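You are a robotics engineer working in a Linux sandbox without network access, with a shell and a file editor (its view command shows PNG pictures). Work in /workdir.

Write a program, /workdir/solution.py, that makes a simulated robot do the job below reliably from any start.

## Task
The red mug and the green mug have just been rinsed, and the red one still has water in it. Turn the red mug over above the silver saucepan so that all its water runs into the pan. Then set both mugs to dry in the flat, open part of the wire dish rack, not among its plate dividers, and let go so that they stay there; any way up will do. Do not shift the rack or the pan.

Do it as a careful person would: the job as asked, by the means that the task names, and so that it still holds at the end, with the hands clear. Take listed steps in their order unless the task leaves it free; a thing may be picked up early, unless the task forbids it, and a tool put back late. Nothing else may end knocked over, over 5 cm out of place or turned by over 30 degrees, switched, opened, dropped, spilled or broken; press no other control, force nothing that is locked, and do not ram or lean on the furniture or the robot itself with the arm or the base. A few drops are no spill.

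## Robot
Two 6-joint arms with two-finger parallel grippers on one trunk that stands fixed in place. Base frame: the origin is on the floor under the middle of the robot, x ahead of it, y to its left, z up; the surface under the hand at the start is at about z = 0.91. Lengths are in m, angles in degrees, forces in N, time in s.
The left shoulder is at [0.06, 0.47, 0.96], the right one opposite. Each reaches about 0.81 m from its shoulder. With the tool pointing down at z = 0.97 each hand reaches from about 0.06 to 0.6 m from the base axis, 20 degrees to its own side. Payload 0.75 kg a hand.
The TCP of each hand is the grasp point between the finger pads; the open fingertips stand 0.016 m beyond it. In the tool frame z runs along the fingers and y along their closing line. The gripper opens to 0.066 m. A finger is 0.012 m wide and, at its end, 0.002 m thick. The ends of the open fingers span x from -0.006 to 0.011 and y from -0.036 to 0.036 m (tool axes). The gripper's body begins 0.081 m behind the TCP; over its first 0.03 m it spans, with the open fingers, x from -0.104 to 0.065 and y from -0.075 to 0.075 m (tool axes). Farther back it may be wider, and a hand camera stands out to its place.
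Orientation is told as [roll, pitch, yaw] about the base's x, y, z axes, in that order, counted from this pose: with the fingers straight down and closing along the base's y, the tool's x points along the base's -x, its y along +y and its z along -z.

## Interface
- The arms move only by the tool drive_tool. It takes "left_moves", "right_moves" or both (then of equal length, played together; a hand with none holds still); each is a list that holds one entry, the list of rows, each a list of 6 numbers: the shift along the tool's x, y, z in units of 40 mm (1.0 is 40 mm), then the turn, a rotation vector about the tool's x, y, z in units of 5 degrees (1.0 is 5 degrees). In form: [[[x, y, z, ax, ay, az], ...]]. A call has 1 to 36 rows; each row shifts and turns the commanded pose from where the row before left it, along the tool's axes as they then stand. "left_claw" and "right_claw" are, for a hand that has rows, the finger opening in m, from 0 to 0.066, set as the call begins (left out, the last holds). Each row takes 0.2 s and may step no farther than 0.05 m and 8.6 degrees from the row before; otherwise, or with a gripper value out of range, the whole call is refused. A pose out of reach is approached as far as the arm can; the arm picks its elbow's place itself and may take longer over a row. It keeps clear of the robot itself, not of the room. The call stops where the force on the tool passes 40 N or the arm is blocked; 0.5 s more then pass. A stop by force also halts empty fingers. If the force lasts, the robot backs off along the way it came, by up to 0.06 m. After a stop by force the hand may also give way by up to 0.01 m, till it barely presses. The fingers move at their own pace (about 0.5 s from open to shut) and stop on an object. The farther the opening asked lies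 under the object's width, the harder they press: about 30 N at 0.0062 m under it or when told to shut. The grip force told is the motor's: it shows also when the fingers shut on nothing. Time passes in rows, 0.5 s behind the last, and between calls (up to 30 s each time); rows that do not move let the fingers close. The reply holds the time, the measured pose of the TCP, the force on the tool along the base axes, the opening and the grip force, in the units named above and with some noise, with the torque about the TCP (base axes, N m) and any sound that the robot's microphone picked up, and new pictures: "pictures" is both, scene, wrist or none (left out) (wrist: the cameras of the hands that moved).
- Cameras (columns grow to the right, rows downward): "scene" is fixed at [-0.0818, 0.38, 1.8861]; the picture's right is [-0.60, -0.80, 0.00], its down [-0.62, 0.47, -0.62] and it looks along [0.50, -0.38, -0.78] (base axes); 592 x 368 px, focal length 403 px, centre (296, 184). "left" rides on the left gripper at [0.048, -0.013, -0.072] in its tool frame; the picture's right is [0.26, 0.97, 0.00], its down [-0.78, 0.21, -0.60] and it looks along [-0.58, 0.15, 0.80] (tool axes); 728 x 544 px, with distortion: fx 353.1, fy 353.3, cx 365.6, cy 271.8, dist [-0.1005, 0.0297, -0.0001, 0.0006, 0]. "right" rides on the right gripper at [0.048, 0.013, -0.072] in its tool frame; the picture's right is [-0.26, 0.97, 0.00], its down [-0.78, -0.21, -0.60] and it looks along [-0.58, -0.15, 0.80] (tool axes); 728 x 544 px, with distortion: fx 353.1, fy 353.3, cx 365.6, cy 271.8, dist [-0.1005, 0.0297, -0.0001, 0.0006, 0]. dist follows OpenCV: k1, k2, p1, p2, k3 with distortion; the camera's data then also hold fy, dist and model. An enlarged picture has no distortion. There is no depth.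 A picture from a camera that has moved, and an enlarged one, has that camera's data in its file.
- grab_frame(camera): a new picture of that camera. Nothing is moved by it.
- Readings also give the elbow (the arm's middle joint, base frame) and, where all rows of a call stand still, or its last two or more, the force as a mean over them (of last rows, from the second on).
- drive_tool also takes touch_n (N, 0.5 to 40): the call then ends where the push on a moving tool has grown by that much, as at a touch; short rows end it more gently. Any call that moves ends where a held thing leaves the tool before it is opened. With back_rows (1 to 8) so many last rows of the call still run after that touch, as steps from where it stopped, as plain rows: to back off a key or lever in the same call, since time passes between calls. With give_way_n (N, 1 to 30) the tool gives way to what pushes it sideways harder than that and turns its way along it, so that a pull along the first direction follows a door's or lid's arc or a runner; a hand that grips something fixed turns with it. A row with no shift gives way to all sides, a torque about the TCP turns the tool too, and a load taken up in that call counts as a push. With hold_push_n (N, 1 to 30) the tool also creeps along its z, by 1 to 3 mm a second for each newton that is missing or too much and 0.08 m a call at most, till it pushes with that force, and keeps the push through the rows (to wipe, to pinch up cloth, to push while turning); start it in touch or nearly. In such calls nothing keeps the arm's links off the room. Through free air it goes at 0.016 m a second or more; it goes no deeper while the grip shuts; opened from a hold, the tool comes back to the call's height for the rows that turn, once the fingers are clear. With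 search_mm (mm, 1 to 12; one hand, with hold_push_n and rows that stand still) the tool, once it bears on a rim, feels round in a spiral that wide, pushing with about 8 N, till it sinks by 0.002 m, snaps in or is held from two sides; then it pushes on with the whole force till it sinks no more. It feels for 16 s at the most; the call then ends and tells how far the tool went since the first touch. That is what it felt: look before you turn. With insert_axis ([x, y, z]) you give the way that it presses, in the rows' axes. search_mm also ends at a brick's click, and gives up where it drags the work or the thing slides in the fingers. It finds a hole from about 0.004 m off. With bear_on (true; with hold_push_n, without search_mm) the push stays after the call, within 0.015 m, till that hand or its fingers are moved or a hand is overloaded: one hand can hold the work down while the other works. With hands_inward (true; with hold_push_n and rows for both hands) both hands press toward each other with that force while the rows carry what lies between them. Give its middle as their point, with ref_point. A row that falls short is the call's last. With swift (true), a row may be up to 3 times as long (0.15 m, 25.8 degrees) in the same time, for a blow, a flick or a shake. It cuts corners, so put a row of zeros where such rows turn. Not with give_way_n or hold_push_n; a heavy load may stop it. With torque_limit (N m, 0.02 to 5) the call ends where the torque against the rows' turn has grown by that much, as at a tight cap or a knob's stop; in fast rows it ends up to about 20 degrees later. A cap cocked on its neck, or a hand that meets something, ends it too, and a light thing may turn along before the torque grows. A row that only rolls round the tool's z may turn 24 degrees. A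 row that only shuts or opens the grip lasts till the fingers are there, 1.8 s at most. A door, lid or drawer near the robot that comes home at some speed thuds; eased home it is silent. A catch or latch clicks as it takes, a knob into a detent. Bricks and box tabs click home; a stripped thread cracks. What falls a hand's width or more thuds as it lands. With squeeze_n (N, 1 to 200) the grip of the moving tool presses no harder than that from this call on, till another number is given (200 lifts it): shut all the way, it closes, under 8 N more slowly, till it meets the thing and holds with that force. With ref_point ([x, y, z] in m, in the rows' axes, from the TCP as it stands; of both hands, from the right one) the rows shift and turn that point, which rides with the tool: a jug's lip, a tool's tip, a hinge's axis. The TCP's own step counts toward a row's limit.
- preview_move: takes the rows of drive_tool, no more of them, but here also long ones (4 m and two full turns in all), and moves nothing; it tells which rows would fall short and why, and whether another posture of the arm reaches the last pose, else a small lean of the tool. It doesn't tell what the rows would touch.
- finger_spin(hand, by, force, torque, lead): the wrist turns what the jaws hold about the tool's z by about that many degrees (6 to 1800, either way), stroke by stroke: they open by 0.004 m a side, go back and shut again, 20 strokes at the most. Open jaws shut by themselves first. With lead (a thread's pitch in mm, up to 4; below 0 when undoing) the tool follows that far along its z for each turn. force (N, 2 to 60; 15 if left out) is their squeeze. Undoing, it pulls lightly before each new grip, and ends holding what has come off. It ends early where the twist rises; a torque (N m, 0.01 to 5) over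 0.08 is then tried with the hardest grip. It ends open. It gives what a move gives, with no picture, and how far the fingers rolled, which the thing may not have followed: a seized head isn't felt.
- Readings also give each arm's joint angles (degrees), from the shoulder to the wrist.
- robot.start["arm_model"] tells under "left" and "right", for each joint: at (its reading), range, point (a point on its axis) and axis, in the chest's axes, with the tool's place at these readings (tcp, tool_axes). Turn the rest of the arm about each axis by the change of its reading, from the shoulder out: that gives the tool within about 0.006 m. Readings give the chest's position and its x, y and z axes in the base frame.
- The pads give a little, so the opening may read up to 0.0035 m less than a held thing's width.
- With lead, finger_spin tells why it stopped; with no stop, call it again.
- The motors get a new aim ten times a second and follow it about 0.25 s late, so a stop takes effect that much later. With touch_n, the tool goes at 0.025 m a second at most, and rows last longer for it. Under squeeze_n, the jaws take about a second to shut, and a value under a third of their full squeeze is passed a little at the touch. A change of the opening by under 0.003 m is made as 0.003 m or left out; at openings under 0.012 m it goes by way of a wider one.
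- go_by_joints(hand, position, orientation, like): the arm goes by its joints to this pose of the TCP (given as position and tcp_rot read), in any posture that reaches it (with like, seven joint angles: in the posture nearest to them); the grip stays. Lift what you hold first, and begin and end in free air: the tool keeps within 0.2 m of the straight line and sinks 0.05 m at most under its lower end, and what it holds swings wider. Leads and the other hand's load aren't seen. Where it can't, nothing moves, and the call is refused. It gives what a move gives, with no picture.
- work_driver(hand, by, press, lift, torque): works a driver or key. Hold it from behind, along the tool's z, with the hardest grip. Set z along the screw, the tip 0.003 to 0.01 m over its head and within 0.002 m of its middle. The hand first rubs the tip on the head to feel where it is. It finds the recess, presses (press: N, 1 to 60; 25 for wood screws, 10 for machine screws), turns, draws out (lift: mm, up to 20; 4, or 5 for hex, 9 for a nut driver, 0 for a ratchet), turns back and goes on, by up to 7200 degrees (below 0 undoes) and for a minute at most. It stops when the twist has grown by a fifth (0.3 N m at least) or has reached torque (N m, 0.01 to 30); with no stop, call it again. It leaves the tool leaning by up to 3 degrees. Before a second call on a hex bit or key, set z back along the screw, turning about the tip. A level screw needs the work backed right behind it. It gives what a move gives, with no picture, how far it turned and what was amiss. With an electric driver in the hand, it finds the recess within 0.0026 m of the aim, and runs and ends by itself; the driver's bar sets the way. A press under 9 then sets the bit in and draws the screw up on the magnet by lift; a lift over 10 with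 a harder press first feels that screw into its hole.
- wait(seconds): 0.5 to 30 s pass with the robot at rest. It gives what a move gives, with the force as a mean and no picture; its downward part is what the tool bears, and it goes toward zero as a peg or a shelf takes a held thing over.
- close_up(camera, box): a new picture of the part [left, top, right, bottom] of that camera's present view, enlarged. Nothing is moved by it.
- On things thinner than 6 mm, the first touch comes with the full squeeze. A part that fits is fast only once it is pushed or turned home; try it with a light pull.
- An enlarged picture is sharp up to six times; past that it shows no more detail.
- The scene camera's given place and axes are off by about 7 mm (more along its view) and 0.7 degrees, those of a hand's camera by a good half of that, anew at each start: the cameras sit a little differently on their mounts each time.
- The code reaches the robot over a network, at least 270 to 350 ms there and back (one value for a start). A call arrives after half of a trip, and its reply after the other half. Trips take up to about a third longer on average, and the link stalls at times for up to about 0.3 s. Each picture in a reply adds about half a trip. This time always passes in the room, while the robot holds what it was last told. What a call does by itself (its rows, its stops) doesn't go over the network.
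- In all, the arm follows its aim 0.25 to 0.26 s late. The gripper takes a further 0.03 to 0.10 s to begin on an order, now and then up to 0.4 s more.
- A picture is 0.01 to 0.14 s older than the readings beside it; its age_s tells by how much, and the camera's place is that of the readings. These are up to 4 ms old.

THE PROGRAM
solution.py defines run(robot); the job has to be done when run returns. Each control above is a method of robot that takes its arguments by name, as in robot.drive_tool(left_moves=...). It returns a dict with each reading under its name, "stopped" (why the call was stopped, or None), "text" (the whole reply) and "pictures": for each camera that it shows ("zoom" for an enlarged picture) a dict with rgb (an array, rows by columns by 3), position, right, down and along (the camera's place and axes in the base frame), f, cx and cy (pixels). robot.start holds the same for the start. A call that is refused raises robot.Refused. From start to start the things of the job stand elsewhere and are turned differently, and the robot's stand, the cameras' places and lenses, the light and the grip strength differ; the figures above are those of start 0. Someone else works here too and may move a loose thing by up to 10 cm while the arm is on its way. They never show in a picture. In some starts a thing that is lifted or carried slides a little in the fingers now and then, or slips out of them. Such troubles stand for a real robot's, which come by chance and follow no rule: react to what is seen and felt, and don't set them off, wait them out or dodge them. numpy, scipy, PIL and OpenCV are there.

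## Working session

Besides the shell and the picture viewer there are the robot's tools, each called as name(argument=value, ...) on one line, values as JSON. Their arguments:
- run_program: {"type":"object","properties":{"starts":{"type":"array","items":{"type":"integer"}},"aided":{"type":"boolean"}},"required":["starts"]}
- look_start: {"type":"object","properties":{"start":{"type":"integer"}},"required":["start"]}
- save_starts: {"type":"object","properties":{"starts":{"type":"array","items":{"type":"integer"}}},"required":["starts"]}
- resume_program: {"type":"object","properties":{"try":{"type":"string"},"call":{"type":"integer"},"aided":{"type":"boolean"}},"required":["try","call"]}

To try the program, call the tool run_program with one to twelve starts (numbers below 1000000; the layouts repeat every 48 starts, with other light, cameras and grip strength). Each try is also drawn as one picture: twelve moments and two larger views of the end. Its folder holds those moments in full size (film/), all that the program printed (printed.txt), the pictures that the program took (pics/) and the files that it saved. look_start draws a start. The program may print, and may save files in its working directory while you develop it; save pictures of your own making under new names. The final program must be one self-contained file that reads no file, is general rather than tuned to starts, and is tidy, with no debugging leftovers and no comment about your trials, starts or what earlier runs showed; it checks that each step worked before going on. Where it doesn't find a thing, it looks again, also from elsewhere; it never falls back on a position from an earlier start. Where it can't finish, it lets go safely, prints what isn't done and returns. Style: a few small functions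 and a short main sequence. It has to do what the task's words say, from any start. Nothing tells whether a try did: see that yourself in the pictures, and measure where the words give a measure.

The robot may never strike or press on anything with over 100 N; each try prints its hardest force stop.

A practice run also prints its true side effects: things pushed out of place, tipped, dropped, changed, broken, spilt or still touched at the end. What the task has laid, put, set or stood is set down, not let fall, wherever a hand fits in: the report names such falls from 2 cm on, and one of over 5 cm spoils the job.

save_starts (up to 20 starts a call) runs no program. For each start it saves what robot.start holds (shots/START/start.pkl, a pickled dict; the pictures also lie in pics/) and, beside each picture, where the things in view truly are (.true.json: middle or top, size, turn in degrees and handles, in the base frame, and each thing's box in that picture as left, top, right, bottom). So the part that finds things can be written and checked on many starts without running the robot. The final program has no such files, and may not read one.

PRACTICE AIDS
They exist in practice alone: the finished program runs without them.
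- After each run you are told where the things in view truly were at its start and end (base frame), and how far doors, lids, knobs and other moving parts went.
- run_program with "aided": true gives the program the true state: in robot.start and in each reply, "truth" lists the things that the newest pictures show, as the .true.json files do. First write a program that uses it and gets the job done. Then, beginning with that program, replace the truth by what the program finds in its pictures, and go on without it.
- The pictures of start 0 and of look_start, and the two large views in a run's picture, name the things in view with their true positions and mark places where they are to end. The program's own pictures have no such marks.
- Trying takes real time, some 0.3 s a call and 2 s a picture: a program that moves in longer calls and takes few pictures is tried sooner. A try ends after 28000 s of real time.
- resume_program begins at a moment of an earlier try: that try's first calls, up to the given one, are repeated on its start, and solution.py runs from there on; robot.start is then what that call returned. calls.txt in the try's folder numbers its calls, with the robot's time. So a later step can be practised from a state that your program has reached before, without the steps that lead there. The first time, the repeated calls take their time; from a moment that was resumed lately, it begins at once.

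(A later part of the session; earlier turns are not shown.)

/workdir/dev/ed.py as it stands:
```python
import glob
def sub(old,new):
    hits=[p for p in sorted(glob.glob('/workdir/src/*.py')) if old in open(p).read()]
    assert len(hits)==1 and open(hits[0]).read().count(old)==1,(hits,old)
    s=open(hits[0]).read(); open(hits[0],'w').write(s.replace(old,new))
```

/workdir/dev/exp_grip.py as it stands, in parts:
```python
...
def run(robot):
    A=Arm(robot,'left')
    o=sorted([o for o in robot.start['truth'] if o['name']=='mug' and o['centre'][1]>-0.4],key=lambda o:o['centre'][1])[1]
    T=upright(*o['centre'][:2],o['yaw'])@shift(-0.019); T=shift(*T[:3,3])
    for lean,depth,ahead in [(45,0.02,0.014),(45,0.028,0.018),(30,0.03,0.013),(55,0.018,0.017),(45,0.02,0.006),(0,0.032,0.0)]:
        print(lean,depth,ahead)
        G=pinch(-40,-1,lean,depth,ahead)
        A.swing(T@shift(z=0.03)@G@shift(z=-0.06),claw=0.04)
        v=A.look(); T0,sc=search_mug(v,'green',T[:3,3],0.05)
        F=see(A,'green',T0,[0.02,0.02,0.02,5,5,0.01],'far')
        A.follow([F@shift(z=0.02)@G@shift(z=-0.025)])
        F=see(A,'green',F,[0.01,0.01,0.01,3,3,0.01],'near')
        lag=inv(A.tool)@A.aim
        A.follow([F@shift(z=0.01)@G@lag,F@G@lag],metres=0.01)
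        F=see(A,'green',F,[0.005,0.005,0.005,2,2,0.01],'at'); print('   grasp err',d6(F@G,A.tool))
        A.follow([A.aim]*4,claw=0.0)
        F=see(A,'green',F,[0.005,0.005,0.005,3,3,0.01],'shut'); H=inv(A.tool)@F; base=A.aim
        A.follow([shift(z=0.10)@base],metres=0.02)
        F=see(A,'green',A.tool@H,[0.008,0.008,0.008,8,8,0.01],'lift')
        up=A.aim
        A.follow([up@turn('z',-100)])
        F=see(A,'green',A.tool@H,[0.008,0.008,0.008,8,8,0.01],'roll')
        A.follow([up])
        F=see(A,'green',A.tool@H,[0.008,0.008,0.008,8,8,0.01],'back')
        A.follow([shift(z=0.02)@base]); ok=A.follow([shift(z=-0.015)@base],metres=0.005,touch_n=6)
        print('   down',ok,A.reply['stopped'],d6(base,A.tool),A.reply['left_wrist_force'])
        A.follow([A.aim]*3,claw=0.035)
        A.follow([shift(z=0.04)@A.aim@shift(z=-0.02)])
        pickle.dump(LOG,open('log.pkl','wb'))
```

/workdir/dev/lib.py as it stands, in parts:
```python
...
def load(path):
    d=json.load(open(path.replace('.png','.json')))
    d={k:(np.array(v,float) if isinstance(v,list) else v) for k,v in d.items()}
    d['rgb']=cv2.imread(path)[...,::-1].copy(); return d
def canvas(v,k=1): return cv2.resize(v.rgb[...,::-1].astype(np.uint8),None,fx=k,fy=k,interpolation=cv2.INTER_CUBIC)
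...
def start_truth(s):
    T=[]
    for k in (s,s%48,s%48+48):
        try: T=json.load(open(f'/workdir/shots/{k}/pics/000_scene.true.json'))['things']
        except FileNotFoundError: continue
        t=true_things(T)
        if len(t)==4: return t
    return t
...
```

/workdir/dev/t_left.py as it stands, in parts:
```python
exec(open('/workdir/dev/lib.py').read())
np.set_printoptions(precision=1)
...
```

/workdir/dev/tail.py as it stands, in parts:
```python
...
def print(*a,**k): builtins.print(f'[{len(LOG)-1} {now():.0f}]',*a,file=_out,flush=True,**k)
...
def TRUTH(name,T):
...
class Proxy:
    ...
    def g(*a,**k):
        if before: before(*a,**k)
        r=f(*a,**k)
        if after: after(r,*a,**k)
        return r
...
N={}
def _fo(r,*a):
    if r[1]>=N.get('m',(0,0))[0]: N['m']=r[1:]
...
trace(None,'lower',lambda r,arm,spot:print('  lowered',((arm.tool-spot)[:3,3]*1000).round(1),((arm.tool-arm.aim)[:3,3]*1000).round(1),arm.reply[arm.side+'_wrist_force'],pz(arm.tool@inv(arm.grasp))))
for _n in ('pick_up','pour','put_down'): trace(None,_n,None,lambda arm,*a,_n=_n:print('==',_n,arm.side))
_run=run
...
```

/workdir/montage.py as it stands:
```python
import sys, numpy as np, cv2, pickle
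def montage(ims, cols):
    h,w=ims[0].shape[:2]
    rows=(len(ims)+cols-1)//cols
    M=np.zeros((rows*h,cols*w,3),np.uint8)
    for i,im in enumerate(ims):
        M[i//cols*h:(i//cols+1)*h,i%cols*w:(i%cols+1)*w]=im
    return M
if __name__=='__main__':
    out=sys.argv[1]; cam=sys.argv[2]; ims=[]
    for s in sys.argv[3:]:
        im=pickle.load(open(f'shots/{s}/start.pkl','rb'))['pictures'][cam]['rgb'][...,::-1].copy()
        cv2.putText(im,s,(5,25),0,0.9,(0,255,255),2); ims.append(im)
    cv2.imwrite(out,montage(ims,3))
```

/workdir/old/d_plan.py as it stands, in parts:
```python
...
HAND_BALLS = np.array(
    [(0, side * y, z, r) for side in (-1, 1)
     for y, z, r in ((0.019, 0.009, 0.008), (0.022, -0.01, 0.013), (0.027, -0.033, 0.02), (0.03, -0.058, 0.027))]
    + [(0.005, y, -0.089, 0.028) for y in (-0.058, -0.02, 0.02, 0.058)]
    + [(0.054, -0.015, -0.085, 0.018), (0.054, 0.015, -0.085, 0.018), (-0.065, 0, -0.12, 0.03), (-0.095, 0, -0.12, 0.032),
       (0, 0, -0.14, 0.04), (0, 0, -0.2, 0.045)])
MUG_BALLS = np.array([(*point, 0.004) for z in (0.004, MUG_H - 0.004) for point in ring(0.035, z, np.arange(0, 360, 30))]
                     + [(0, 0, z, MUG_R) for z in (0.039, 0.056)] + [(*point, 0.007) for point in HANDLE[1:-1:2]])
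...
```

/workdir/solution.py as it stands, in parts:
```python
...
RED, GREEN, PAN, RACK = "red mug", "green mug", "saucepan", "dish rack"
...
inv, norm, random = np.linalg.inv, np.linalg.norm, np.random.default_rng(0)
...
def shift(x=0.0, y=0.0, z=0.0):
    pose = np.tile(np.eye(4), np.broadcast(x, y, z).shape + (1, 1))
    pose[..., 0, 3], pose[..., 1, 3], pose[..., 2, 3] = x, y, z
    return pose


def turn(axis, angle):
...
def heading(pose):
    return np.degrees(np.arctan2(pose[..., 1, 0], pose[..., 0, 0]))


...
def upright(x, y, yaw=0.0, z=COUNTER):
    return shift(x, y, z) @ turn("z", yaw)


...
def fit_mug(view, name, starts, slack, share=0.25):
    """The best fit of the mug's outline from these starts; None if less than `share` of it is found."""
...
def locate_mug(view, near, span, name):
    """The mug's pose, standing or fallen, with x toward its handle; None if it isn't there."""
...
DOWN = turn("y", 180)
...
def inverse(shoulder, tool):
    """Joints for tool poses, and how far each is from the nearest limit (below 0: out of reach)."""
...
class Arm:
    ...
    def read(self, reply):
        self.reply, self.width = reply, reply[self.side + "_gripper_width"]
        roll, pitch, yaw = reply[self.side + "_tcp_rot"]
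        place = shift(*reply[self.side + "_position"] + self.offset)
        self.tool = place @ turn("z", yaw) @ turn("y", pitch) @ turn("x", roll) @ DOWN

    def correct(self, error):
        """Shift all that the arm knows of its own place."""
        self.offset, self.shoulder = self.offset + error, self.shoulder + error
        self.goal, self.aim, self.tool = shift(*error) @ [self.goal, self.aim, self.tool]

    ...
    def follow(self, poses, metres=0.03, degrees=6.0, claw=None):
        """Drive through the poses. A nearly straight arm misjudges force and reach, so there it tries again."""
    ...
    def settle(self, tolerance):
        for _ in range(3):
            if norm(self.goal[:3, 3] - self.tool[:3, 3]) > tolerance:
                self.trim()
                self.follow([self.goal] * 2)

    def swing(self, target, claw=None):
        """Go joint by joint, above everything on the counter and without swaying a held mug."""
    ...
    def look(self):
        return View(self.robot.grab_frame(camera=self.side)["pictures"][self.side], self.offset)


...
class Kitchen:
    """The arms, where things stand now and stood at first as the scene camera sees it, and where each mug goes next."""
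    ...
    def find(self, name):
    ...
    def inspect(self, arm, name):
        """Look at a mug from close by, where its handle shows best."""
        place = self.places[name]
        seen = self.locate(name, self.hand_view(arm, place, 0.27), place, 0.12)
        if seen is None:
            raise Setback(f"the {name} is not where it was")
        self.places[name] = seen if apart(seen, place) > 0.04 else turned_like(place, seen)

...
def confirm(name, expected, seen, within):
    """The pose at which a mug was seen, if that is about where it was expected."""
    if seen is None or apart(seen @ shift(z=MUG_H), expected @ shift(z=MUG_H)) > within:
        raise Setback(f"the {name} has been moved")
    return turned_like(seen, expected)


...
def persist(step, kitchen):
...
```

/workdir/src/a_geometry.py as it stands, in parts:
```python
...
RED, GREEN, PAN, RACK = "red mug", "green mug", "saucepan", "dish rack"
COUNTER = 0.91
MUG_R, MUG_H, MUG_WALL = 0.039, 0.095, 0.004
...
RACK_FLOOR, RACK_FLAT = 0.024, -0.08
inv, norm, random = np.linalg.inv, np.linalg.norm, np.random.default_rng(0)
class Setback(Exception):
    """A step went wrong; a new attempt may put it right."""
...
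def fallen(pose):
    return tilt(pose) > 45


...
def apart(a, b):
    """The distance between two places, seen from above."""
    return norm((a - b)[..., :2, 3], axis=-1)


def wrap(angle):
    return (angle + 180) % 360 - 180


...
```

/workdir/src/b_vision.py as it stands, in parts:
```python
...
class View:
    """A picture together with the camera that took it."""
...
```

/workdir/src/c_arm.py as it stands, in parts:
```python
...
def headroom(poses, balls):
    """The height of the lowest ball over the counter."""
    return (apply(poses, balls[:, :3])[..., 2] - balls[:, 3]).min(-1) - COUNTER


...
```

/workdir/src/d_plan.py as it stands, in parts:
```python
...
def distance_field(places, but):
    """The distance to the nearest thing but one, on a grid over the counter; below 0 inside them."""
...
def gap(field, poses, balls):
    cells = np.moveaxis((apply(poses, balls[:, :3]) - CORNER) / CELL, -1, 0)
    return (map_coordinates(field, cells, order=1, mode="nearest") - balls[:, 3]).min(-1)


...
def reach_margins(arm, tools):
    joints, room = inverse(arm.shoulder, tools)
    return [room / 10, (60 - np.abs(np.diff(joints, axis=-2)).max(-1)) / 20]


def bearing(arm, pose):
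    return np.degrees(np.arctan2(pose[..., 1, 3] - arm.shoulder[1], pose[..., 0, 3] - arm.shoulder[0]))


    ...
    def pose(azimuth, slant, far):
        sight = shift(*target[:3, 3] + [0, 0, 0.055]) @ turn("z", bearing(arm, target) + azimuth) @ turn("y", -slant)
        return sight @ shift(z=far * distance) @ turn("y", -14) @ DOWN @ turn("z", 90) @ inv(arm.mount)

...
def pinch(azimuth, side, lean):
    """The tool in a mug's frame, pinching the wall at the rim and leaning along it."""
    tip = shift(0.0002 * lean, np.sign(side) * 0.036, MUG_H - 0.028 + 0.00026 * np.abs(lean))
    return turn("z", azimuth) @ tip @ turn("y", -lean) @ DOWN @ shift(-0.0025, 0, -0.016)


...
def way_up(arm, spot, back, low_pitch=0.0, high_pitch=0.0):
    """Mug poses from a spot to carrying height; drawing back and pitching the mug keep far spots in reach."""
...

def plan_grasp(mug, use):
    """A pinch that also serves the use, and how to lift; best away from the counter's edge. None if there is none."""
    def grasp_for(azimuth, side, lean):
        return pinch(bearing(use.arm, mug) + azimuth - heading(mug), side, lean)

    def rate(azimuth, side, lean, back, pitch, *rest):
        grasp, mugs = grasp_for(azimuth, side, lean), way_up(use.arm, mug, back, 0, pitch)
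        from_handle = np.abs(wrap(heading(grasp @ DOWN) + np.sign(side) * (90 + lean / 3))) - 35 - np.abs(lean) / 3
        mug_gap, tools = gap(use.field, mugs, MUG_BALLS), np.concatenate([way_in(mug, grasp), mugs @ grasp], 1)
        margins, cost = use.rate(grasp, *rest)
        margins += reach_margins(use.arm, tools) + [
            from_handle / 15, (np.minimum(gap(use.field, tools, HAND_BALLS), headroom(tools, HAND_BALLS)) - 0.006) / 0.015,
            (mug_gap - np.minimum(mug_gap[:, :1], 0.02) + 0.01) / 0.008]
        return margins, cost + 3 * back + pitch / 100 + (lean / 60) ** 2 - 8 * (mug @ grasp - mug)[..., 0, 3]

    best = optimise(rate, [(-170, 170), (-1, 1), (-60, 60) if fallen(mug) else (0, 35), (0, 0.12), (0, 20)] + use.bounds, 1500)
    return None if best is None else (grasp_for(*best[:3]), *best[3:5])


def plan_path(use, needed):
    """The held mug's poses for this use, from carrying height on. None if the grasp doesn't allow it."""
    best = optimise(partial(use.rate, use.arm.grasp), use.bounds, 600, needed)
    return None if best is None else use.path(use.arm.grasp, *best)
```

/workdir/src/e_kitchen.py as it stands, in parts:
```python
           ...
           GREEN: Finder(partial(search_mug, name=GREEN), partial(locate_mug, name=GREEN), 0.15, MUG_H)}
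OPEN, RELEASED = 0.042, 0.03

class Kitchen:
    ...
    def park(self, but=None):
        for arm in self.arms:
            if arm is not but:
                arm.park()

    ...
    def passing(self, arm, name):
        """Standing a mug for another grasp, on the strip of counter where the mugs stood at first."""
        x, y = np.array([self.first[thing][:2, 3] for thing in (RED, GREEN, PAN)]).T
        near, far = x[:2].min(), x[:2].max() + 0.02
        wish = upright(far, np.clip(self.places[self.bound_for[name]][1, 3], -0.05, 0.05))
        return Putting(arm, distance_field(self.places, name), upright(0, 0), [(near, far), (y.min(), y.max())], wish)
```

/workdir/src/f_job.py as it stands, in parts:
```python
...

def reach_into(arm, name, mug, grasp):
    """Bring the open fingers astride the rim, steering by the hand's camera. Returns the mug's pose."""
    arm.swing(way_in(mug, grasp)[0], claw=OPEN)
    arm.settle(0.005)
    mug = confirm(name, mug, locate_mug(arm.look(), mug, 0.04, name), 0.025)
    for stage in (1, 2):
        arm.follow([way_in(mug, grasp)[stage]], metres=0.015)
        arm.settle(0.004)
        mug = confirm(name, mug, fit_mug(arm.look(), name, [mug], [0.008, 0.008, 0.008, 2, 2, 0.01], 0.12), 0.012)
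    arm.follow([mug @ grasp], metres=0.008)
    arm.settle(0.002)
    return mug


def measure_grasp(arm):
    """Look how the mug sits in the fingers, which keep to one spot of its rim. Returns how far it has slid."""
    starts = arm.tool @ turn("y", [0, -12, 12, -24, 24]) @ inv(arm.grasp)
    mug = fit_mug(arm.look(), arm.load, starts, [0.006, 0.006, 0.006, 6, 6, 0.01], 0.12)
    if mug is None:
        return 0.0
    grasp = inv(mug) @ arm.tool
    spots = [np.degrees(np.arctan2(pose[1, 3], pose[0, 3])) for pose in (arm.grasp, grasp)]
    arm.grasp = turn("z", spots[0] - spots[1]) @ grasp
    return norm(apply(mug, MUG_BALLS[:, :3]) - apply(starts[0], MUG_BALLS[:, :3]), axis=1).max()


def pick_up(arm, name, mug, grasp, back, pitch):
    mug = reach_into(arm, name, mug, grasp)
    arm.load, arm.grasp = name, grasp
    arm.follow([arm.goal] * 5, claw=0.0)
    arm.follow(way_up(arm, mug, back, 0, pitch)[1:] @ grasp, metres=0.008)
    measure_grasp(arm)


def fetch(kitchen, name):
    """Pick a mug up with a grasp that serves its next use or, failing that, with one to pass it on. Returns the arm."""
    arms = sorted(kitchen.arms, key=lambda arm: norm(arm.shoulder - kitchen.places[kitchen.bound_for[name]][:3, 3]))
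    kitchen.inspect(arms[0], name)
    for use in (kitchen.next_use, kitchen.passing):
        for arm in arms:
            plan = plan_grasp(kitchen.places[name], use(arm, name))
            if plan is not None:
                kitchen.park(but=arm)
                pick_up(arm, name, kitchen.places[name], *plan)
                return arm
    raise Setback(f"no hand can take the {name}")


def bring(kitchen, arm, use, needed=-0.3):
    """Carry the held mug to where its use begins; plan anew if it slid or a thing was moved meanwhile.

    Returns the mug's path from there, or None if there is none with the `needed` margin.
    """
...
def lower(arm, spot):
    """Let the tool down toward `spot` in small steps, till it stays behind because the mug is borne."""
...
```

View /workdir/v/g.png

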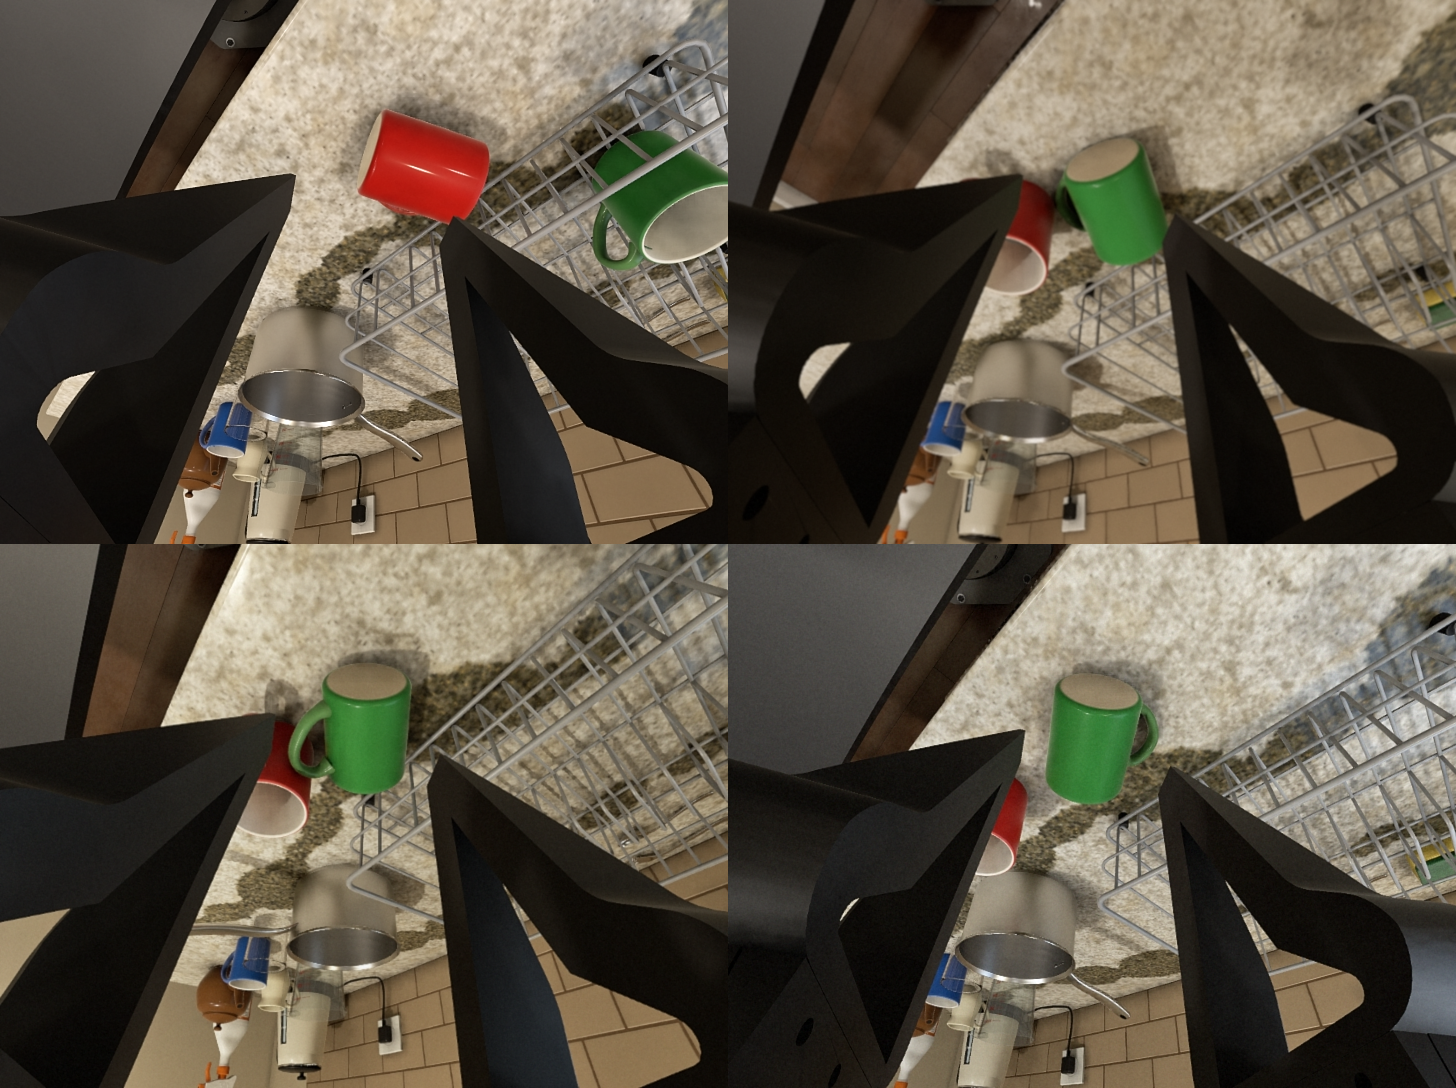

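```bash
cd /workdir; cat > dev/x_resume.py <<'E'

import glob,re
def restore(robot):
    """Rebuild the kitchen of the resumed try."""
    for d in sorted(glob.glob('/workdir/runs/0*_start*')):
        try: lines=open(d+'/calls.txt').read()
        except OSError: continue
        if d.split('/')[-1] not in TRIES: continue
        L=pickle.load(open(d+'/log.pkl','rb'))
        hit=[i for i,(n,k,r) in enumerate(L) if 'left_position' in r and abs(r['t']-robot.start['t'])<0.3 and norm(np.subtract(r['left_position'],robot.start['left_position']))<0.003]
        if hit: break
    now_=robot.start; robot.start=L[0][2]; K=Kitchen(robot); robot.start=now_; print('resumed',d,hit)
    for l in open(d+'/out.txt'):
        if int(l[1:].split()[0])>hit[0]: break
        m=re.search(r'locate (.*?) 0.\d+ \((\S+) (\S+) (\S+) h(\S+) t0',l)
        if m and ' 0.12 ' not in l: K.places[m[1]]=upright(float(m[2]),float(m[3]),float(m[5]),float(m[4])); K.first.setdefault(m[1],K.places[m[1]])
        m=re.search(r'align (\w+) \[(.*?)\]',l)
        if m: K.arms[m[1]=='right'].correct(np.array(m[2].split(),float)/1000)
    for a in K.arms: a.read(now_); a.goal=a.aim=a.tool
    K.bound_for[RED]=RACK
    return K
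TRIES=['020_start1041','019_start2','019_start21','019_start23','019_start7','018_start10']
E
cat > dev/x_cap.py <<'E'

def way_in(mug, grasp):
    return mug @ grasp @ shift(z=[-0.1, -0.05, -0.02, 0])
def experiment(robot):
    K=restore(robot); arm=K.arms[0]; name=RED
    K.find(name); K.inspect(arm,name); mug=K.places[name]
    flat=mug@shift(z=0.043); flat=upright(*flat[:2,3],heading(mug@turn('y',-90)),flat[2,3])
    opts=[flat@turn('z',a)@shift(z=0.02)@DOWN@shift(-0.0025,0,-0.016) for a in (0,180)]
    tool=max(opts,key=lambda t:inverse(arm.shoulder,t)[1]); grasp=inv(mug)@tool
    arm.swing(way_in(mug, grasp)[0], claw=0.066); arm.settle(0.005)
    mug = confirm(name, mug, locate_mug(arm.look(), mug, 0.04, name), 0.025)
    for stage in (1, 2):
        arm.follow([way_in(mug, grasp)[stage]], metres=0.015); arm.settle(0.003)
        mug = confirm(name, mug, fit_mug(arm.look(), name, [mug], [0.008, 0.008, 0.008, 2, 2, 0.01], 0.12), 0.012)
    def say(s):
        r=arm.reply; print(s,'tool-plan',((arm.tool-mug@grasp)[:3,3]*1000).round(1),'w',arm.width,'F',r['left_gripper_force'],r['left_wrist_force'])
    def see(s):
        v=arm.look(); print(s,TRUTH(name,mug))
    for dz in (0.004,0,-0.004,-0.008,-0.012,-0.016):
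        arm.follow([shift(z=dz)@mug@grasp], metres=0.004); say(f'down {dz}')
    see('pressed')
    arm.follow([arm.goal]*5,claw=0.0); say('shut'); see('shut')
    for dz in (0.0,0.015,0.03):
        arm.follow([shift(z=dz)@mug@grasp], metres=0.005); say(f'up {dz}'); see('up')
    for i in range(4):
        arm.read(robot.wait(seconds=5)); say('wait'); see('wait')
    for a in (20,-20,0):
        arm.follow([shift(z=0.04)@mug@grasp@turn('y',a)]); say(f'tilt {a}'); see('tilt')
E
cat src/*.py dev/tail.py dev/x_resume.py dev/x_cap.py > solution.py; sed -n 125,131p runs/020_start1041/calls.txt | cut -c1-150
```

```text
125 311.9 s drive_tool
126 313.1 s drive_tool
127 315.2 s drive_tool
128 319.5 s drive_tool
129 327.6 s drive_tool
130 329.4 s drive_tool
131 329.8 s close_up
```

resume_program(try="020_start1041", call=128, aided=true)

```text
start 1041: the program crashed; ended at 372 s after 27 calls; force stops 0; side effects: red mug is still touched; red mug was dropped, not set down; mug was let fall 5 cm into its place; picture: runs/021_start1041/film.png
truly, at the start (base frame, m): mug middle [0.3, -0.044, 0.957], turned -12.0 degrees; saucepan middle [0.602, -0.15, 0.977], turned 0.0 degrees; dish rack top [0.537, 0.2, 0.934], turned -90.0 degrees; mug middle [0.294, 0.292, 0.957], turned 179.0 degrees; mug middle [0.56, -0.51, 0.957], turned -120.0 degrees; tumbler middle [0.55, -0.375, 0.956], turned -90.0 degrees; mug middle [0.38, -0.768, 0.957], turned -90.0 degrees; teapot lid middle [0.6, -0.724, 1.039], turned -90.0 degrees; teapot middle [0.6, -0.72, 0.969], turned -90.0 degrees
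truly, at the end (base frame, m): mug middle [0.408, 0.156, 0.941], turned -64.0 degrees; saucepan middle [0.602, -0.15, 0.977], turned 0.0 degrees; dish rack top [0.537, 0.2, 0.934], turned -90.0 degrees; mug middle [0.555, 0.306, 0.981], turned -67.0 degrees; dish rack middle [0.62, 0.2, 0.973], turned -90.0 degrees; mug middle [0.38, -0.768, 0.957], turned -90.0 degrees
truly, parts that move: kettle switch turns from 0 (shut) to 14 (open) degrees: 0 at the start, 0 to 0 on the way, 0 at the end; kettle lid turns from 0 (shut) to 82 (open) degrees: -0 at the start, -0 to -0 on the way, -0 at the end
Traceback (most recent call last):
  File "solution.py", line 1124, in run
    try: globals().get('experiment',_run)(Proxy(robot))
         ~~~~~~~~~~~~~~~~~~~~~~~~~~~~~~~~^^^^^^^^^^^^^^
  File "solution.py", line 1172, in experiment
    arm.follow([shift(z=dz)@mug@grasp], metres=0.005); say(f'up {dz}'); see('up')
    ~~~~~~~~~~^^^^^^^^^^^^^^^^^^^^^^^^^^^^^^^^^^^^^^^
  File "solution.py", line 556, in follow
    raise Setback(stop)
<run_path>.Setback: stopped in row 4 (left hand): the held thing left the tool; the commanded pose is now the measured one
```

```bash
cd /workdir; cut -c1-220 runs/021_start1041/out.txt | head -30; cat > dev/l_pics.py <<'E'
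exec(open('/workdir/dev/lib.py').read())
L=pickle.load(open(f'runs/{sys.argv[1]}/log.pkl','rb'))
P=[(i,p) for i,(n,k,r) in enumerate(L) for c,p in (r.get('pictures') or {}).items() if c in('left','right') and i>=int(sys.argv[2])][:int(sys.argv[3])]
ims=[]
for i,p in P:
    im=cv2.resize(canvas(View(p)),(485,363),interpolation=cv2.INTER_AREA); cv2.putText(im,str(i),(3,20),0,0.7,(0,255,255),2); ims.append(im)
while len(ims)%3: ims.append(ims[0]*0)
cv2.imwrite('v/g.png',np.vstack([np.hstack(ims[i:i+3]) for i in range(0,len(ims),3)]))
E
python dev/l_pics.py 021_start1041 5 6
```

```text
[0 320] resumed /workdir/runs/020_start1041 [128]
[0 320] align left [-13. -18.  -8.] 
[0 320] align right [-15. -22.  -4.] 
[3 330] locate red mug 0.11 None T[0.404, 0.164, 0.941] yaw-65.0 tilt89 mine [0.325 0.047 0.958] axis -6 m=(np.float64(33786.69653600822), np.float64(113800.77027465314))
[5 330] locate red mug 0.07 (0.336 0.145 0.949 h-66 t90) T[0.404, 0.164, 0.941] yaw-65.0 tilt89 mine [0.386 0.149 0.939] axis 24 m=(np.float64(107925.61341373656), np.float64(225409.47584178616))
[7 341] locate red mug 0.12 (0.345 0.148 0.949 h-62 t90) T[0.404, 0.164, 0.941] yaw-65.0 tilt89 mine [0.395 0.155 0.939] axis 28 m=(np.float64(95393.37616318217), np.float64(191314.7173748206))
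[9 350]   confirm [ 8.4  0.4 -0.7] (0.345 0.143 0.947 h-64 t89) m=(np.float64(104536.94723347435), np.float64(203596.81232580502))
[12 354]   confirm [3.7 0.8 6. ] (0.349 0.143 0.951 h-63 t88) m=(np.float64(142630.17997439878), np.float64(330051.7167063247))
[17 359]   confirm [-0.1 -0.9  1.4] (0.349 0.144 0.947 h-61 t85) m=(np.float64(193317.60222356062), np.float64(390114.6100531939))
[18 362] down 0.004 tool-plan [ 0.8  0.6 -3.1] w 0.0657 F 0.1 [12.7, -11.5, 5.3]
[19 363] down 0 tool-plan [ 0.5 -0.  -5.6] w 0.0657 F 0.1 [11.0, -9.4, 6.6]
[20 364] down -0.004 tool-plan [ 0.2  0.2 -9.5] w 0.0657 F 0.2 [11.4, -10.3, 5.1]
[21 365] down -0.008 tool-plan [  0.1   0.5 -10.9] w 0.0659 F 0.7 [12.8, -10.6, 10.7]
[22 366] down -0.012 tool-plan [ -0.    0.8 -11. ] w 0.0659 F 0.2 [11.2, -9.8, 13.7]
[23 367] down -0.016 tool-plan [ -0.1   1.4 -11.1] w 0.0659 F 1.0 [8.6, -8.8, 16.5]
[24 367] pressed T[0.404, 0.164, 0.941] yaw-65.0 tilt89 mine [0.399 0.15  0.941] axis 26
[25 370] shut tool-plan [ 0.3  0.8 -3.3] w 0.0529 F 30.3 [6.4, -6.0, 21.6]
[26 370] shut T[0.404, 0.163, 0.941] yaw-65.0 tilt89 mine [0.399 0.15  0.941] axis 26
[27 372] STOP stopped in row 4 (left hand): the held thing left the tool; the commanded pose is now the measured one []
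[27 372] Traceback (most recent call last):
  File "solution.py", line 1124, in run
    try: globals().get('experiment',_run)(Proxy(robot))
         ~~~~~~~~~~~~~~~~~~~~~~~~~~~~~~~~^^^^^^^^^^^^^^
  File "solution.py", line 1172, in experiment
    arm.follow([shift(z=dz)@mug@grasp], metres=0.005); say(f'up {dz}'); see('up')
    ~~~~~~~~~~^^^^^^^^^^^^^^^^^^^^^^^^^^^^^^^^^^^^^^^
  File "solution.py", line 556, in follow
    raise Setback(stop)
<run_path>.Setback: stopped in row 4 (left hand): the held thing left the tool; the commanded pose is now the measured one
```

View /workdir/v/g.png

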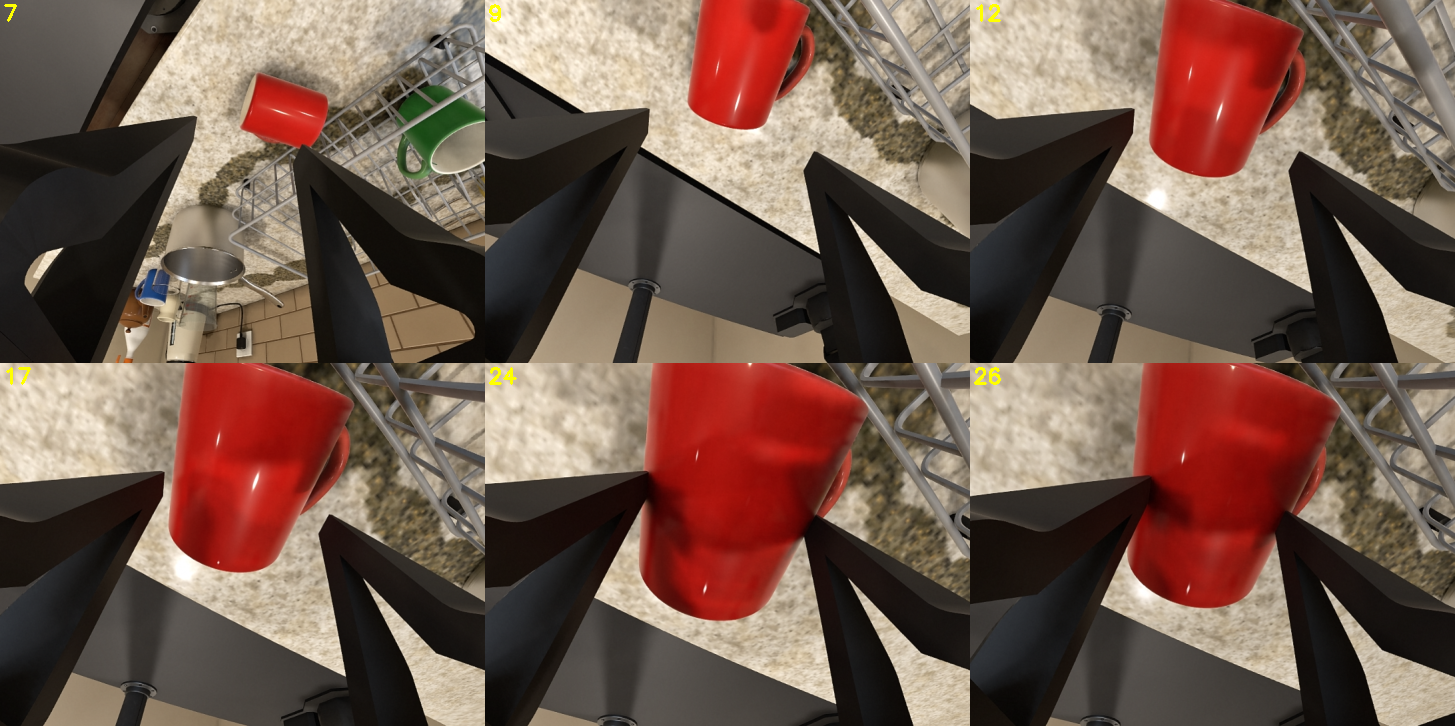

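```bash
cd /workdir; python - <<'E'
exec(open('dev/ed.py').read())
sub('''def way_in(mug, grasp):
    """Tool poses from a distance at which the camera sees the whole rim down to the pinch."""
    return mug @ shift(z=[0.03, 0.024, 0.008, 0]) @ grasp @ shift(z=[-0.065, -0.025, 0, 0])
''','''def way_in(grasp):
    """Tool poses in the mug's frame, from a distance at which the camera sees the whole rim down to the pinch."""
    return shift(z=[0.03, 0.024, 0.008, 0]) @ grasp @ shift(z=[-0.065, -0.025, 0, 0])
''')
s=open('src/d_plan.py').read()
a=s.index('def plan_grasp'); b=s.index('def plan_path')
s=s[:a]+'''def pinch_bounds(mug):
    return [(-170, 170), (-1, 1), (-60, 60) if fallen(mug) else (0, 35)]


def rate_pinch(arm, field, mugs, azimuth, side, lean):
    """The grasp for these parameters, and its margins on the way in and while it moves the mug along `mugs`."""
    mug = mugs[..., :1, :, :]
    grasp = pinch(bearing(arm, mug) + azimuth - heading(mug), side, lean)
    from_handle = np.abs(wrap(heading(grasp @ DOWN) + np.sign(side) * (90 + lean / 3))) - 35 - np.abs(lean) / 3
    tools = np.concatenate([mug @ way_in(grasp), mugs @ grasp], -3)
    return grasp, [from_handle / 15, *moving_margins(arm, field, tools, mugs)]


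def plan_grasp(mug, use):
    """A pinch that also serves the use, and how to lift; best away from the counter's edge. None if there is none."""
    def rate(azimuth, side, lean, back, pitch, *rest):
        grasp, margins = rate_pinch(use.arm, use.field, way_up(use.arm, mug, back, 0, pitch), azimuth, side, lean)
        more, cost = use.rate(grasp, *rest)
        return more + margins, cost + 3 * back + pitch / 100 + (lean / 60) ** 2 - 8 * (mug @ grasp - mug)[..., 0, 3]

    best = optimise(rate, pinch_bounds(mug) + [(0, 0.12), (0, 20)] + use.bounds, 1500)
    return None if best is None else (rate_pinch(use.arm, use.field, mug[None], *best[:3])[0][0], *best[3:5])


def plan_drag(mug, use):
    """How open fingers astride a fallen mug can drag it to where its rim is free, within the ranges of `use`.

    Returns the tool's way down in the mug's frame and the mug's poses on the counter; None if there is no way.
    """
    middle, part = mug @ shift(z=MUG_H / 2), np.linspace(0, 1, 9)
    start = upright(*middle[:2, 3], heading(mug @ turn("y", -90)), middle[2, 3])

    def drag(x, y, yaw, flip, lean):
        tool = start @ turn("z", 180 * (flip > 0)) @ shift(z=0.02) @ turn("y", lean) @ DOWN @ shift(z=-0.016)
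        slides = shift((x - start[0, 3]) * part, (y - start[1, 3]) * part) @ start @ turn("z", yaw * part) @ inv(start)
        return inv(mug) @ tool @ shift(z=[-0.1, -0.05, -0.025, 0]), slides @ mug

    def rate(x, y, yaw, flip, lean, *pinching):
        way, mugs = drag(x, y, yaw, flip, lean)
        margins = moving_margins(use.arm, use.field, np.concatenate([mug @ way, mugs @ way[:, -1:]], 1), mugs)
        margins += rate_pinch(use.arm, use.field, mugs[:, -1:], *pinching)[1]
        return margins, (yaw / 200) ** 2 + 3 * apart(upright(x, y), start) + (lean / 40) ** 2

    best = optimise(rate, [*use.bounds[:2], (-150, 150), (-1, 1), (-30, 30), *pinch_bounds(mug)], 1500)
    return None if best is None else drag(*best[:5])


'''+s[b:]
open('src/d_plan.py','w').write(s)
sub('''def bearing(arm, pose):''','''def moving_margins(arm, field, tools, mugs):
    """The hand keeps clear of everything, and the mug comes no nearer to things than it is."""
    hand, mug = np.minimum(gap(field, tools, HAND_BALLS), headroom(tools, HAND_BALLS)), gap(field, mugs, MUG_BALLS)
    return reach_margins(arm, tools) + [(hand - 0.006) / 0.015, (mug - np.minimum(mug[..., :1], 0.02) + 0.01) / 0.008]


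def bearing(arm, pose):''')
s=open('src/f_job.py').read()
a=s.index('def reach_into'); b=s.index('def measure_grasp')
s=s[:a]+'''def approach(arm, name, mug, way, claw):
    """Go along the way toward a mug, all but the last step, steering by the hand's camera. Returns the mug's pose."""
    arm.swing(mug @ way[0], claw=claw)
    arm.settle(0.005)
    mug = confirm(name, mug, locate_mug(arm.look(), mug, 0.04, name), 0.025)
    for stage in way[1:-1]:
        arm.follow([mug @ stage], metres=0.015)
        arm.settle(0.004)
        mug = confirm(name, mug, fit_mug(arm.look(), name, [mug], [0.008, 0.008, 0.008, 2, 2, 0.01], 0.12), 0.012)
    return mug


'''+s[b:]
open('src/f_job.py','w').write(s)
sub('''    mug = reach_into(arm, name, mug, grasp)
''','''    mug = approach(arm, name, mug, way_in(grasp), OPEN)
    arm.follow([mug @ grasp], metres=0.008)
    arm.settle(0.002)
''')
sub('''def fetch(kitchen, name):''','''def drag(arm, name, way, mugs):
    sag = arm.bias
    lower(arm, approach(arm, name, mugs[0], way, WIDE) @ way[-1])
    try:
        arm.follow(mugs[1:] @ inv(mugs[0]) @ arm.goal, metres=0.006, degrees=3)
    finally:
        arm.bias = sag
        arm.follow([shift(z=0.06) @ arm.goal])


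def fetch(kitchen, name):''')
sub('''                return arm
    raise Setback(f"no hand can take the {name}")''','''                return arm
    for arm in arms if fallen(kitchen.places[name]) else []:
        plan = plan_drag(kitchen.places[name], kitchen.passing(arm, name))
        if plan is not None:
            kitchen.park(but=arm)
            drag(arm, name, *plan)
            raise Setback(f"the fallen {name} had to be turned first")
    raise Setback(f"no hand can take the {name}")''')
sub('OPEN, RELEASED = 0.042, 0.03','WIDE, OPEN, RELEASED = 0.066, 0.042, 0.03')
E
sed -i "s/^def _fo(r,\*a):/def _fo(r,*a):\n    r=(0,round(r[1]\/a[0].scale(a[3]@shift(z=MUG_H))),round(r[2]\/a[0].scale(a[3]@shift(z=MUG_H))))/; s/('pick_up','pour','put_down')/('pick_up','pour','put_down','drag')/" dev/tail.py
cat > dev/t_drag.py <<'E'
exec(open('/workdir/dev/lib.py').read())
np.set_printoptions(precision=2)
class R: pass
_optimise=optimise
def optimise(rate,bounds,count,needed=0.0):
    global LEAST,BEST
    best=_optimise(rate,bounds,count,-99); margins,cost=rate(*best[:,None,None]); LEAST=np.array([m.min() for m in margins]); BEST=best
    return best if LEAST.min()>needed else None
def grasp(K):
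    for use,arm in [(u,a) for u in (K.next_use,K.passing) for a in K.arms]:
        p=plan_grasp(K.places[RED],use(arm,RED))
        if p is not None: return f'OK {arm.side[0]}-{use.__name__[:4]} {LEAST.min():.1f}({LEAST.argmin()}) lean {BEST[2]:.0f}'
for s in map(int,sys.argv[1:]):
    rng=np.random.default_rng(s)
    r=R(); r.start=pickle.load(open(f'shots/{s}/start.pkl','rb')); K=Kitchen(r); L,Rt=K.arms
    K.places=start_truth(s); K.first=dict(K.places); K.bound_for[RED]=RACK
    K.places[GREEN]=K.places[RACK]@shift(0.12*np.sign(K.places[RACK][1,0]),RACK_FLAT,RACK_FLOOR)
    for yaw in (-90,-45,0,45):
        y=rng.uniform(0,0.3); roll=rng.choice([-64,64]); F=distance_field(K.places,RED)
        for x in np.arange(0.7,0.2,-0.005):
            K.places[RED]=upright(x,y,yaw,COUNTER+MUG_R)@turn('y',90)@turn('z',roll)@shift(z=-MUG_H/2)
            if x<K.places[RACK][0,3]-0.15 and gap(F,K.places[RED],MUG_BALLS)>0.003: break
        o=[grasp(K)]
        if o[0] is None:
            for arm in K.arms:
                t=time.time(); p=plan_drag(K.places[RED],K.passing(arm,RED)); o.append(f'{arm.side[0]}-drag {LEAST.min():.1f}({LEAST.argmin()}) {BEST} {time.time()-t:.0f}s')
                if p is not None: K.places[RED]=p[1][-1]; o.append(grasp(K)); break
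        print(s,f'{x:.2f} {y:.2f}',yaw,roll,*o,flush=True)
E
(OMP_NUM_THREADS=1 python dev/t_drag.py 33 2 10 > v/a.txt 2>&1 & OMP_NUM_THREADS=1 python dev/t_drag.py 14 21 23 > v/b.txt 2>&1; wait); cat v/a.txt v/b.txt
```

```text
33 0.42 0.13 -90 -64 OK l-next 0.5(7) lean 59
33 0.39 0.27 -45 64 None l-drag 1.2(3) [  0.33   0.28 -32.27  -0.42  -3.45  31.8    0.34  60.  ] 2s OK l-next 1.0(1) lean 49
33 0.41 0.08 0 64 None l-drag 1.2(3) [  0.33   0.08  56.77   0.79  13.28 -82.8    0.24 -60.  ] 2s OK l-next 0.7(7) lean -43
33 0.40 0.11 45 64 None l-drag 0.6(0) [  0.33   0.12  20.77   0.65   5.3  -65.94   0.64 -54.5 ] 2s OK l-next 0.9(7) lean -42
2 0.52 0.08 -90 -64 OK r-pass 0.4(7) lean -34
2 0.50 0.24 -45 -64 None l-drag 1.2(3) [  0.46   0.18 -52.08  -0.35  -8.93 -39.03   0.87  60.  ] 2s OK l-next 0.7(5) lean -50
2 0.51 0.03 0 -64 None l-drag 0.3(0) [   0.42    0.08   54.81   -0.5   -30.   -144.34    0.82  -60.  ] 3s OK l-next 0.6(7) lean -42
2 0.50 0.22 45 64 None l-drag 1.0(0) [  0.46   0.18  25.56  -0.56 -13.52  84.74  -0.55  57.06] 2s OK l-next 0.6(1) lean 45
10 0.62 0.29 -90 -64 OK l-next 0.2(7) lean -48
10 0.60 0.25 -45 -64 None l-drag 1.2(3) [  0.53   0.17 -56.6   -0.84 -19.58 -43.93   0.33  60.  ] 3s OK l-next 0.4(1) lean -56
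10 0.61 0.04 0 64 None l-drag -1.1(0) [   0.52    0.08   50.03    0.7    30.   -108.02    0.76  -58.65] 2s r-drag -2.0(0) [  0.51  -0.07 -69.58   0.7   30.   -27.91   0.85  55.1 ] 3s
10 0.60 0.04 45 64 None l-drag -2.6(0) [  0.56   0.04  32.81  -0.39 -29.95 105.35  -0.63  60.  ] 3s r-drag -1.4(0) [   0.51   -0.12 -126.85   -0.72  -30.    -97.28   -1.     48.01] 2s
14 0.44 0.25 -90 64 OK l-next 0.5(1) lean 49
14 0.45 0.21 -45 -64 None l-drag 1.2(3) [  0.39   0.2  -41.17  -0.41  -7.77 -24.31   0.74  60.  ] 3s OK l-next 0.5(1) lean 51
14 0.46 0.26 0 -64 None l-drag 1.2(3) [  0.39   0.2   59.21  -0.9   -6.08 -99.06  -1.   -60.  ] 3s OK l-next 0.5(1) lean 48
14 0.45 0.16 45 64 None l-drag 1.0(0) [  0.39   0.16  15.52  -0.21 -12.26 -80.75   0.67 -60.  ] 2s OK l-next 0.5(1) lean 51
21 0.47 0.23 -90 -64 OK l-next 0.4(7) lean 43
21 0.44 0.21 -45 64 None l-drag 1.2(3) [  0.41   0.13 -55.37  -0.43  -4.36  18.21   0.92  60.  ] 2s OK l-next 1.1(1) lean 50
21 0.46 0.03 0 -64 None l-drag 1.0(0) [   0.41    0.1    65.1    -0.92  -27.67 -136.24    0.47  -60.  ] 3s OK l-next 0.6(7) lean -46
21 0.45 0.29 45 64 OK l-next 0.2(7) lean -47
23 0.42 0.21 -90 -64 OK l-next 0.5(7) lean 46
23 0.42 0.04 -45 64 None l-drag 0.8(2) [  0.36   0.06 -68.01  -0.92 -15.33  16.83   1.    60.  ] 2s OK l-next 0.9(1) lean 51
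23 0.43 0.03 0 -64 None l-drag 1.0(0) [   0.33    0.05   52.54   -0.11  -23.08 -137.73    0.98  -60.  ] 3s OK l-next 0.6(7) lean -45
23 0.40 0.26 45 64 None l-drag 1.1(2) [  0.37   0.25  29.31  -0.11  -7.54 -77.43   0.47 -59.1 ] 2s OK l-next 0.5(7) lean -32
```

```bash
cd /workdir; cat > dev/x_go.py <<'E'

def experiment(robot):
    kitchen=restore(robot)
    for step in (rack_mugs,clear_hands): print(step.__name__,persist(step,kitchen))
E
cat src/*.py dev/tail.py dev/x_resume.py dev/x_go.py > solution.py; grep -n "lower" dev/tail.py | cut -c1-100
```

```text
63:trace(None,'lower',lambda r,arm,spot:print('  lowered',((arm.tool-spot)[:3,3]*1000).round(1),((ar
```

resume_program(try="020_start1041", call=128, aided=true)

```text
start 1041: the program crashed; ended at 380 s after 20 calls; force stops 0; side effects: red mug is still touched; red mug was dropped, not set down; mug was let fall 5 cm into its place; picture: runs/022_start1041/film.png
truly, at the start (base frame, m): mug middle [0.3, -0.044, 0.957], turned -12.0 degrees; saucepan middle [0.602, -0.15, 0.977], turned 0.0 degrees; dish rack top [0.537, 0.2, 0.934], turned -90.0 degrees; mug middle [0.294, 0.292, 0.957], turned 179.0 degrees; mug middle [0.56, -0.51, 0.957], turned -120.0 degrees; tumbler middle [0.55, -0.375, 0.956], turned -90.0 degrees; mug middle [0.38, -0.768, 0.957], turned -90.0 degrees; teapot lid middle [0.6, -0.724, 1.039], turned -90.0 degrees; teapot middle [0.6, -0.72, 0.969], turned -90.0 degrees
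truly, at the end (base frame, m): mug middle [0.404, 0.164, 0.941], turned -65.0 degrees; saucepan middle [0.602, -0.15, 0.977], turned 0.0 degrees; dish rack top [0.537, 0.2, 0.934], turned -90.0 degrees; mug middle [0.555, 0.306, 0.981], turned -67.0 degrees; dish rack middle [0.62, 0.2, 0.973], turned -90.0 degrees; mug middle [0.38, -0.768, 0.957], turned -90.0 degrees
    m, n = a.shape[-2:]
    ^^^^
ValueError: not enough values to unpack (expected 2, got 0)

During handling of the above exception, another exception occurred:

Traceback (most recent call last):
  File "solution.py", line 1175, in run
    try: globals().get('experiment',_run)(Proxy(robot))
         ~~~~~~~~~~~~~~~~~~~~~~~~~~~~~~~~^^^^^^^^^^^^^^
  File "solution.py", line 1203, in experiment
    for step in (rack_mugs,clear_hands): print(step.__name__,persist(step,kitchen))
                                                             ~~~~~~~^^^^^^^^^^^^^^
  File "solution.py", line 1093, in persist
    step(kitchen)
    ~~~~^^^^^^^^^
  File "solution.py", line 1075, in rack_mugs
    arm = fetch(kitchen, name)
  File "solution.py", line 969, in fetch
    drag(arm, name, *plan)
    ~~~~^^^^^^^^^^^^^^^^^^
  File "solution.py", line 1142, in g
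    r=f(*a,**k)
  File "solution.py", line 946, in drag
    lower(arm, approach(arm, name, mugs[0], way, WIDE) @ way[-1])
    ~~~~~^^^^^^^^^^^^^^^^^^^^^^^^^^^^^^^^^^^^^^^^^^^^^^^^^^^^^^^^
  File "solution.py", line 1143, in g
    if after: after(r,*a,**k)
              ~~~~~^^^^^^^^^^
  File "solution.py", line 1170, in <lambda>
    trace(None,'lower',lambda r,arm,spot:print('  lowered',((arm.tool-spot)[:3,3]*1000).round(1),((arm.tool-arm.aim)[:3,3]*1000).round(1),arm.reply[arm.side+'_wrist_force'],pz(arm.tool@inv(arm.grasp))))
                                                                                                                                                                                         ~~~^^^^^^^^^^^
numpy.linalg.LinAlgError: 0-dimensional array given. Array must be at least two-dimensional
```

```bash
cd /workdir; sed -i "s/pz(arm.tool@inv(arm.grasp))))\$/pz(arm.tool@inv(arm.grasp)) if arm.load else ''))/" dev/tail.py; cat src/*.py dev/tail.py dev/x_resume.py dev/x_go.py > solution.py
```

```text
(no output)
```

resume_program(try="020_start1041", call=128, aided=true)

```text
start 1041: the program ran to its end; ended at 668 s after 199 calls; force stops 0; side effects: none; picture: runs/023_start1041/film.png
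truly, at the start (base frame, m): mug middle [0.3, -0.044, 0.957], turned -12.0 degrees; saucepan middle [0.602, -0.15, 0.977], turned 0.0 degrees; dish rack top [0.537, 0.2, 0.934], turned -90.0 degrees; mug middle [0.294, 0.292, 0.957], turned 179.0 degrees; mug middle [0.56, -0.51, 0.957], turned -120.0 degrees; tumbler middle [0.55, -0.375, 0.956], turned -90.0 degrees; mug middle [0.38, -0.768, 0.957], turned -90.0 degrees; teapot lid middle [0.6, -0.724, 1.039], turned -90.0 degrees; teapot middle [0.6, -0.72, 0.969], turned -90.0 degrees
truly, at the end (base frame, m): mug middle [0.329, 0.052, 0.957], turned -80.0 degrees; saucepan middle [0.602, -0.15, 0.977], turned 0.0 degrees; dish rack top [0.537, 0.2, 0.934], turned -90.0 degrees; mug middle [0.555, 0.306, 0.981], turned -67.0 degrees; mug middle [0.38, -0.768, 0.957], turned -90.0 degrees
```

resume_program(try="019_start23", call=33, aided=true)

```text
start 23: the program ran to its end; ended at 373 s after 78 calls; force stops 0; side effects: green mug was dropped, not set down; mug was let fall 5 cm into its place; picture: runs/024_start23/film.png
truly, at the start (base frame, m): mug middle [0.331, 0.009, 0.957], turned -175.0 degrees; saucepan middle [0.602, -0.15, 0.977], turned 0.0 degrees; dish rack top [0.542, 0.273, 0.934], turned -91.0 degrees; mug middle [0.298, 0.26, 0.957], turned 30.0 degrees; mug middle [0.56, -0.51, 0.957], turned -120.0 degrees; tumbler middle [0.55, -0.375, 0.956], turned -90.0 degrees; mug middle [0.38, -0.768, 0.957], turned -90.0 degrees; teapot lid middle [0.6, -0.724, 1.039], turned -90.0 degrees; teapot middle [0.6, -0.72, 0.969], turned -90.0 degrees; dish rack middle [0.625, 0.271, 0.973], turned -91.0 degrees; measuring jug middle [0.71, -0.46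, 0.982], turned -110.0 degrees
truly, at the end (base frame, m): mug middle [0.331, 0.009, 0.957], turned -175.0 degrees; saucepan middle [0.602, -0.15, 0.977], turned 0.0 degrees; dish rack top [0.542, 0.273, 0.934], turned -91.0 degrees; mug middle [0.416, 0.218, 0.96], turned -59.0 degrees; mug middle [0.38, -0.768, 0.957], turned -90.0 degrees
truly, parts that move: kettle switch turns from 0 (shut) to 14 (open) degrees: 0 at the start, 0 to 0 on the way, 0 at the end; kettle lid turns from 0 (shut) to 82 (open) degrees: -0 at the start, -0 to -0 on the way, -0 at the end; soap dispenser pump slides from 0 (shut) to 13 (open) mm: -0 at the start, -0 to -0 on the way, -0 at the end
```

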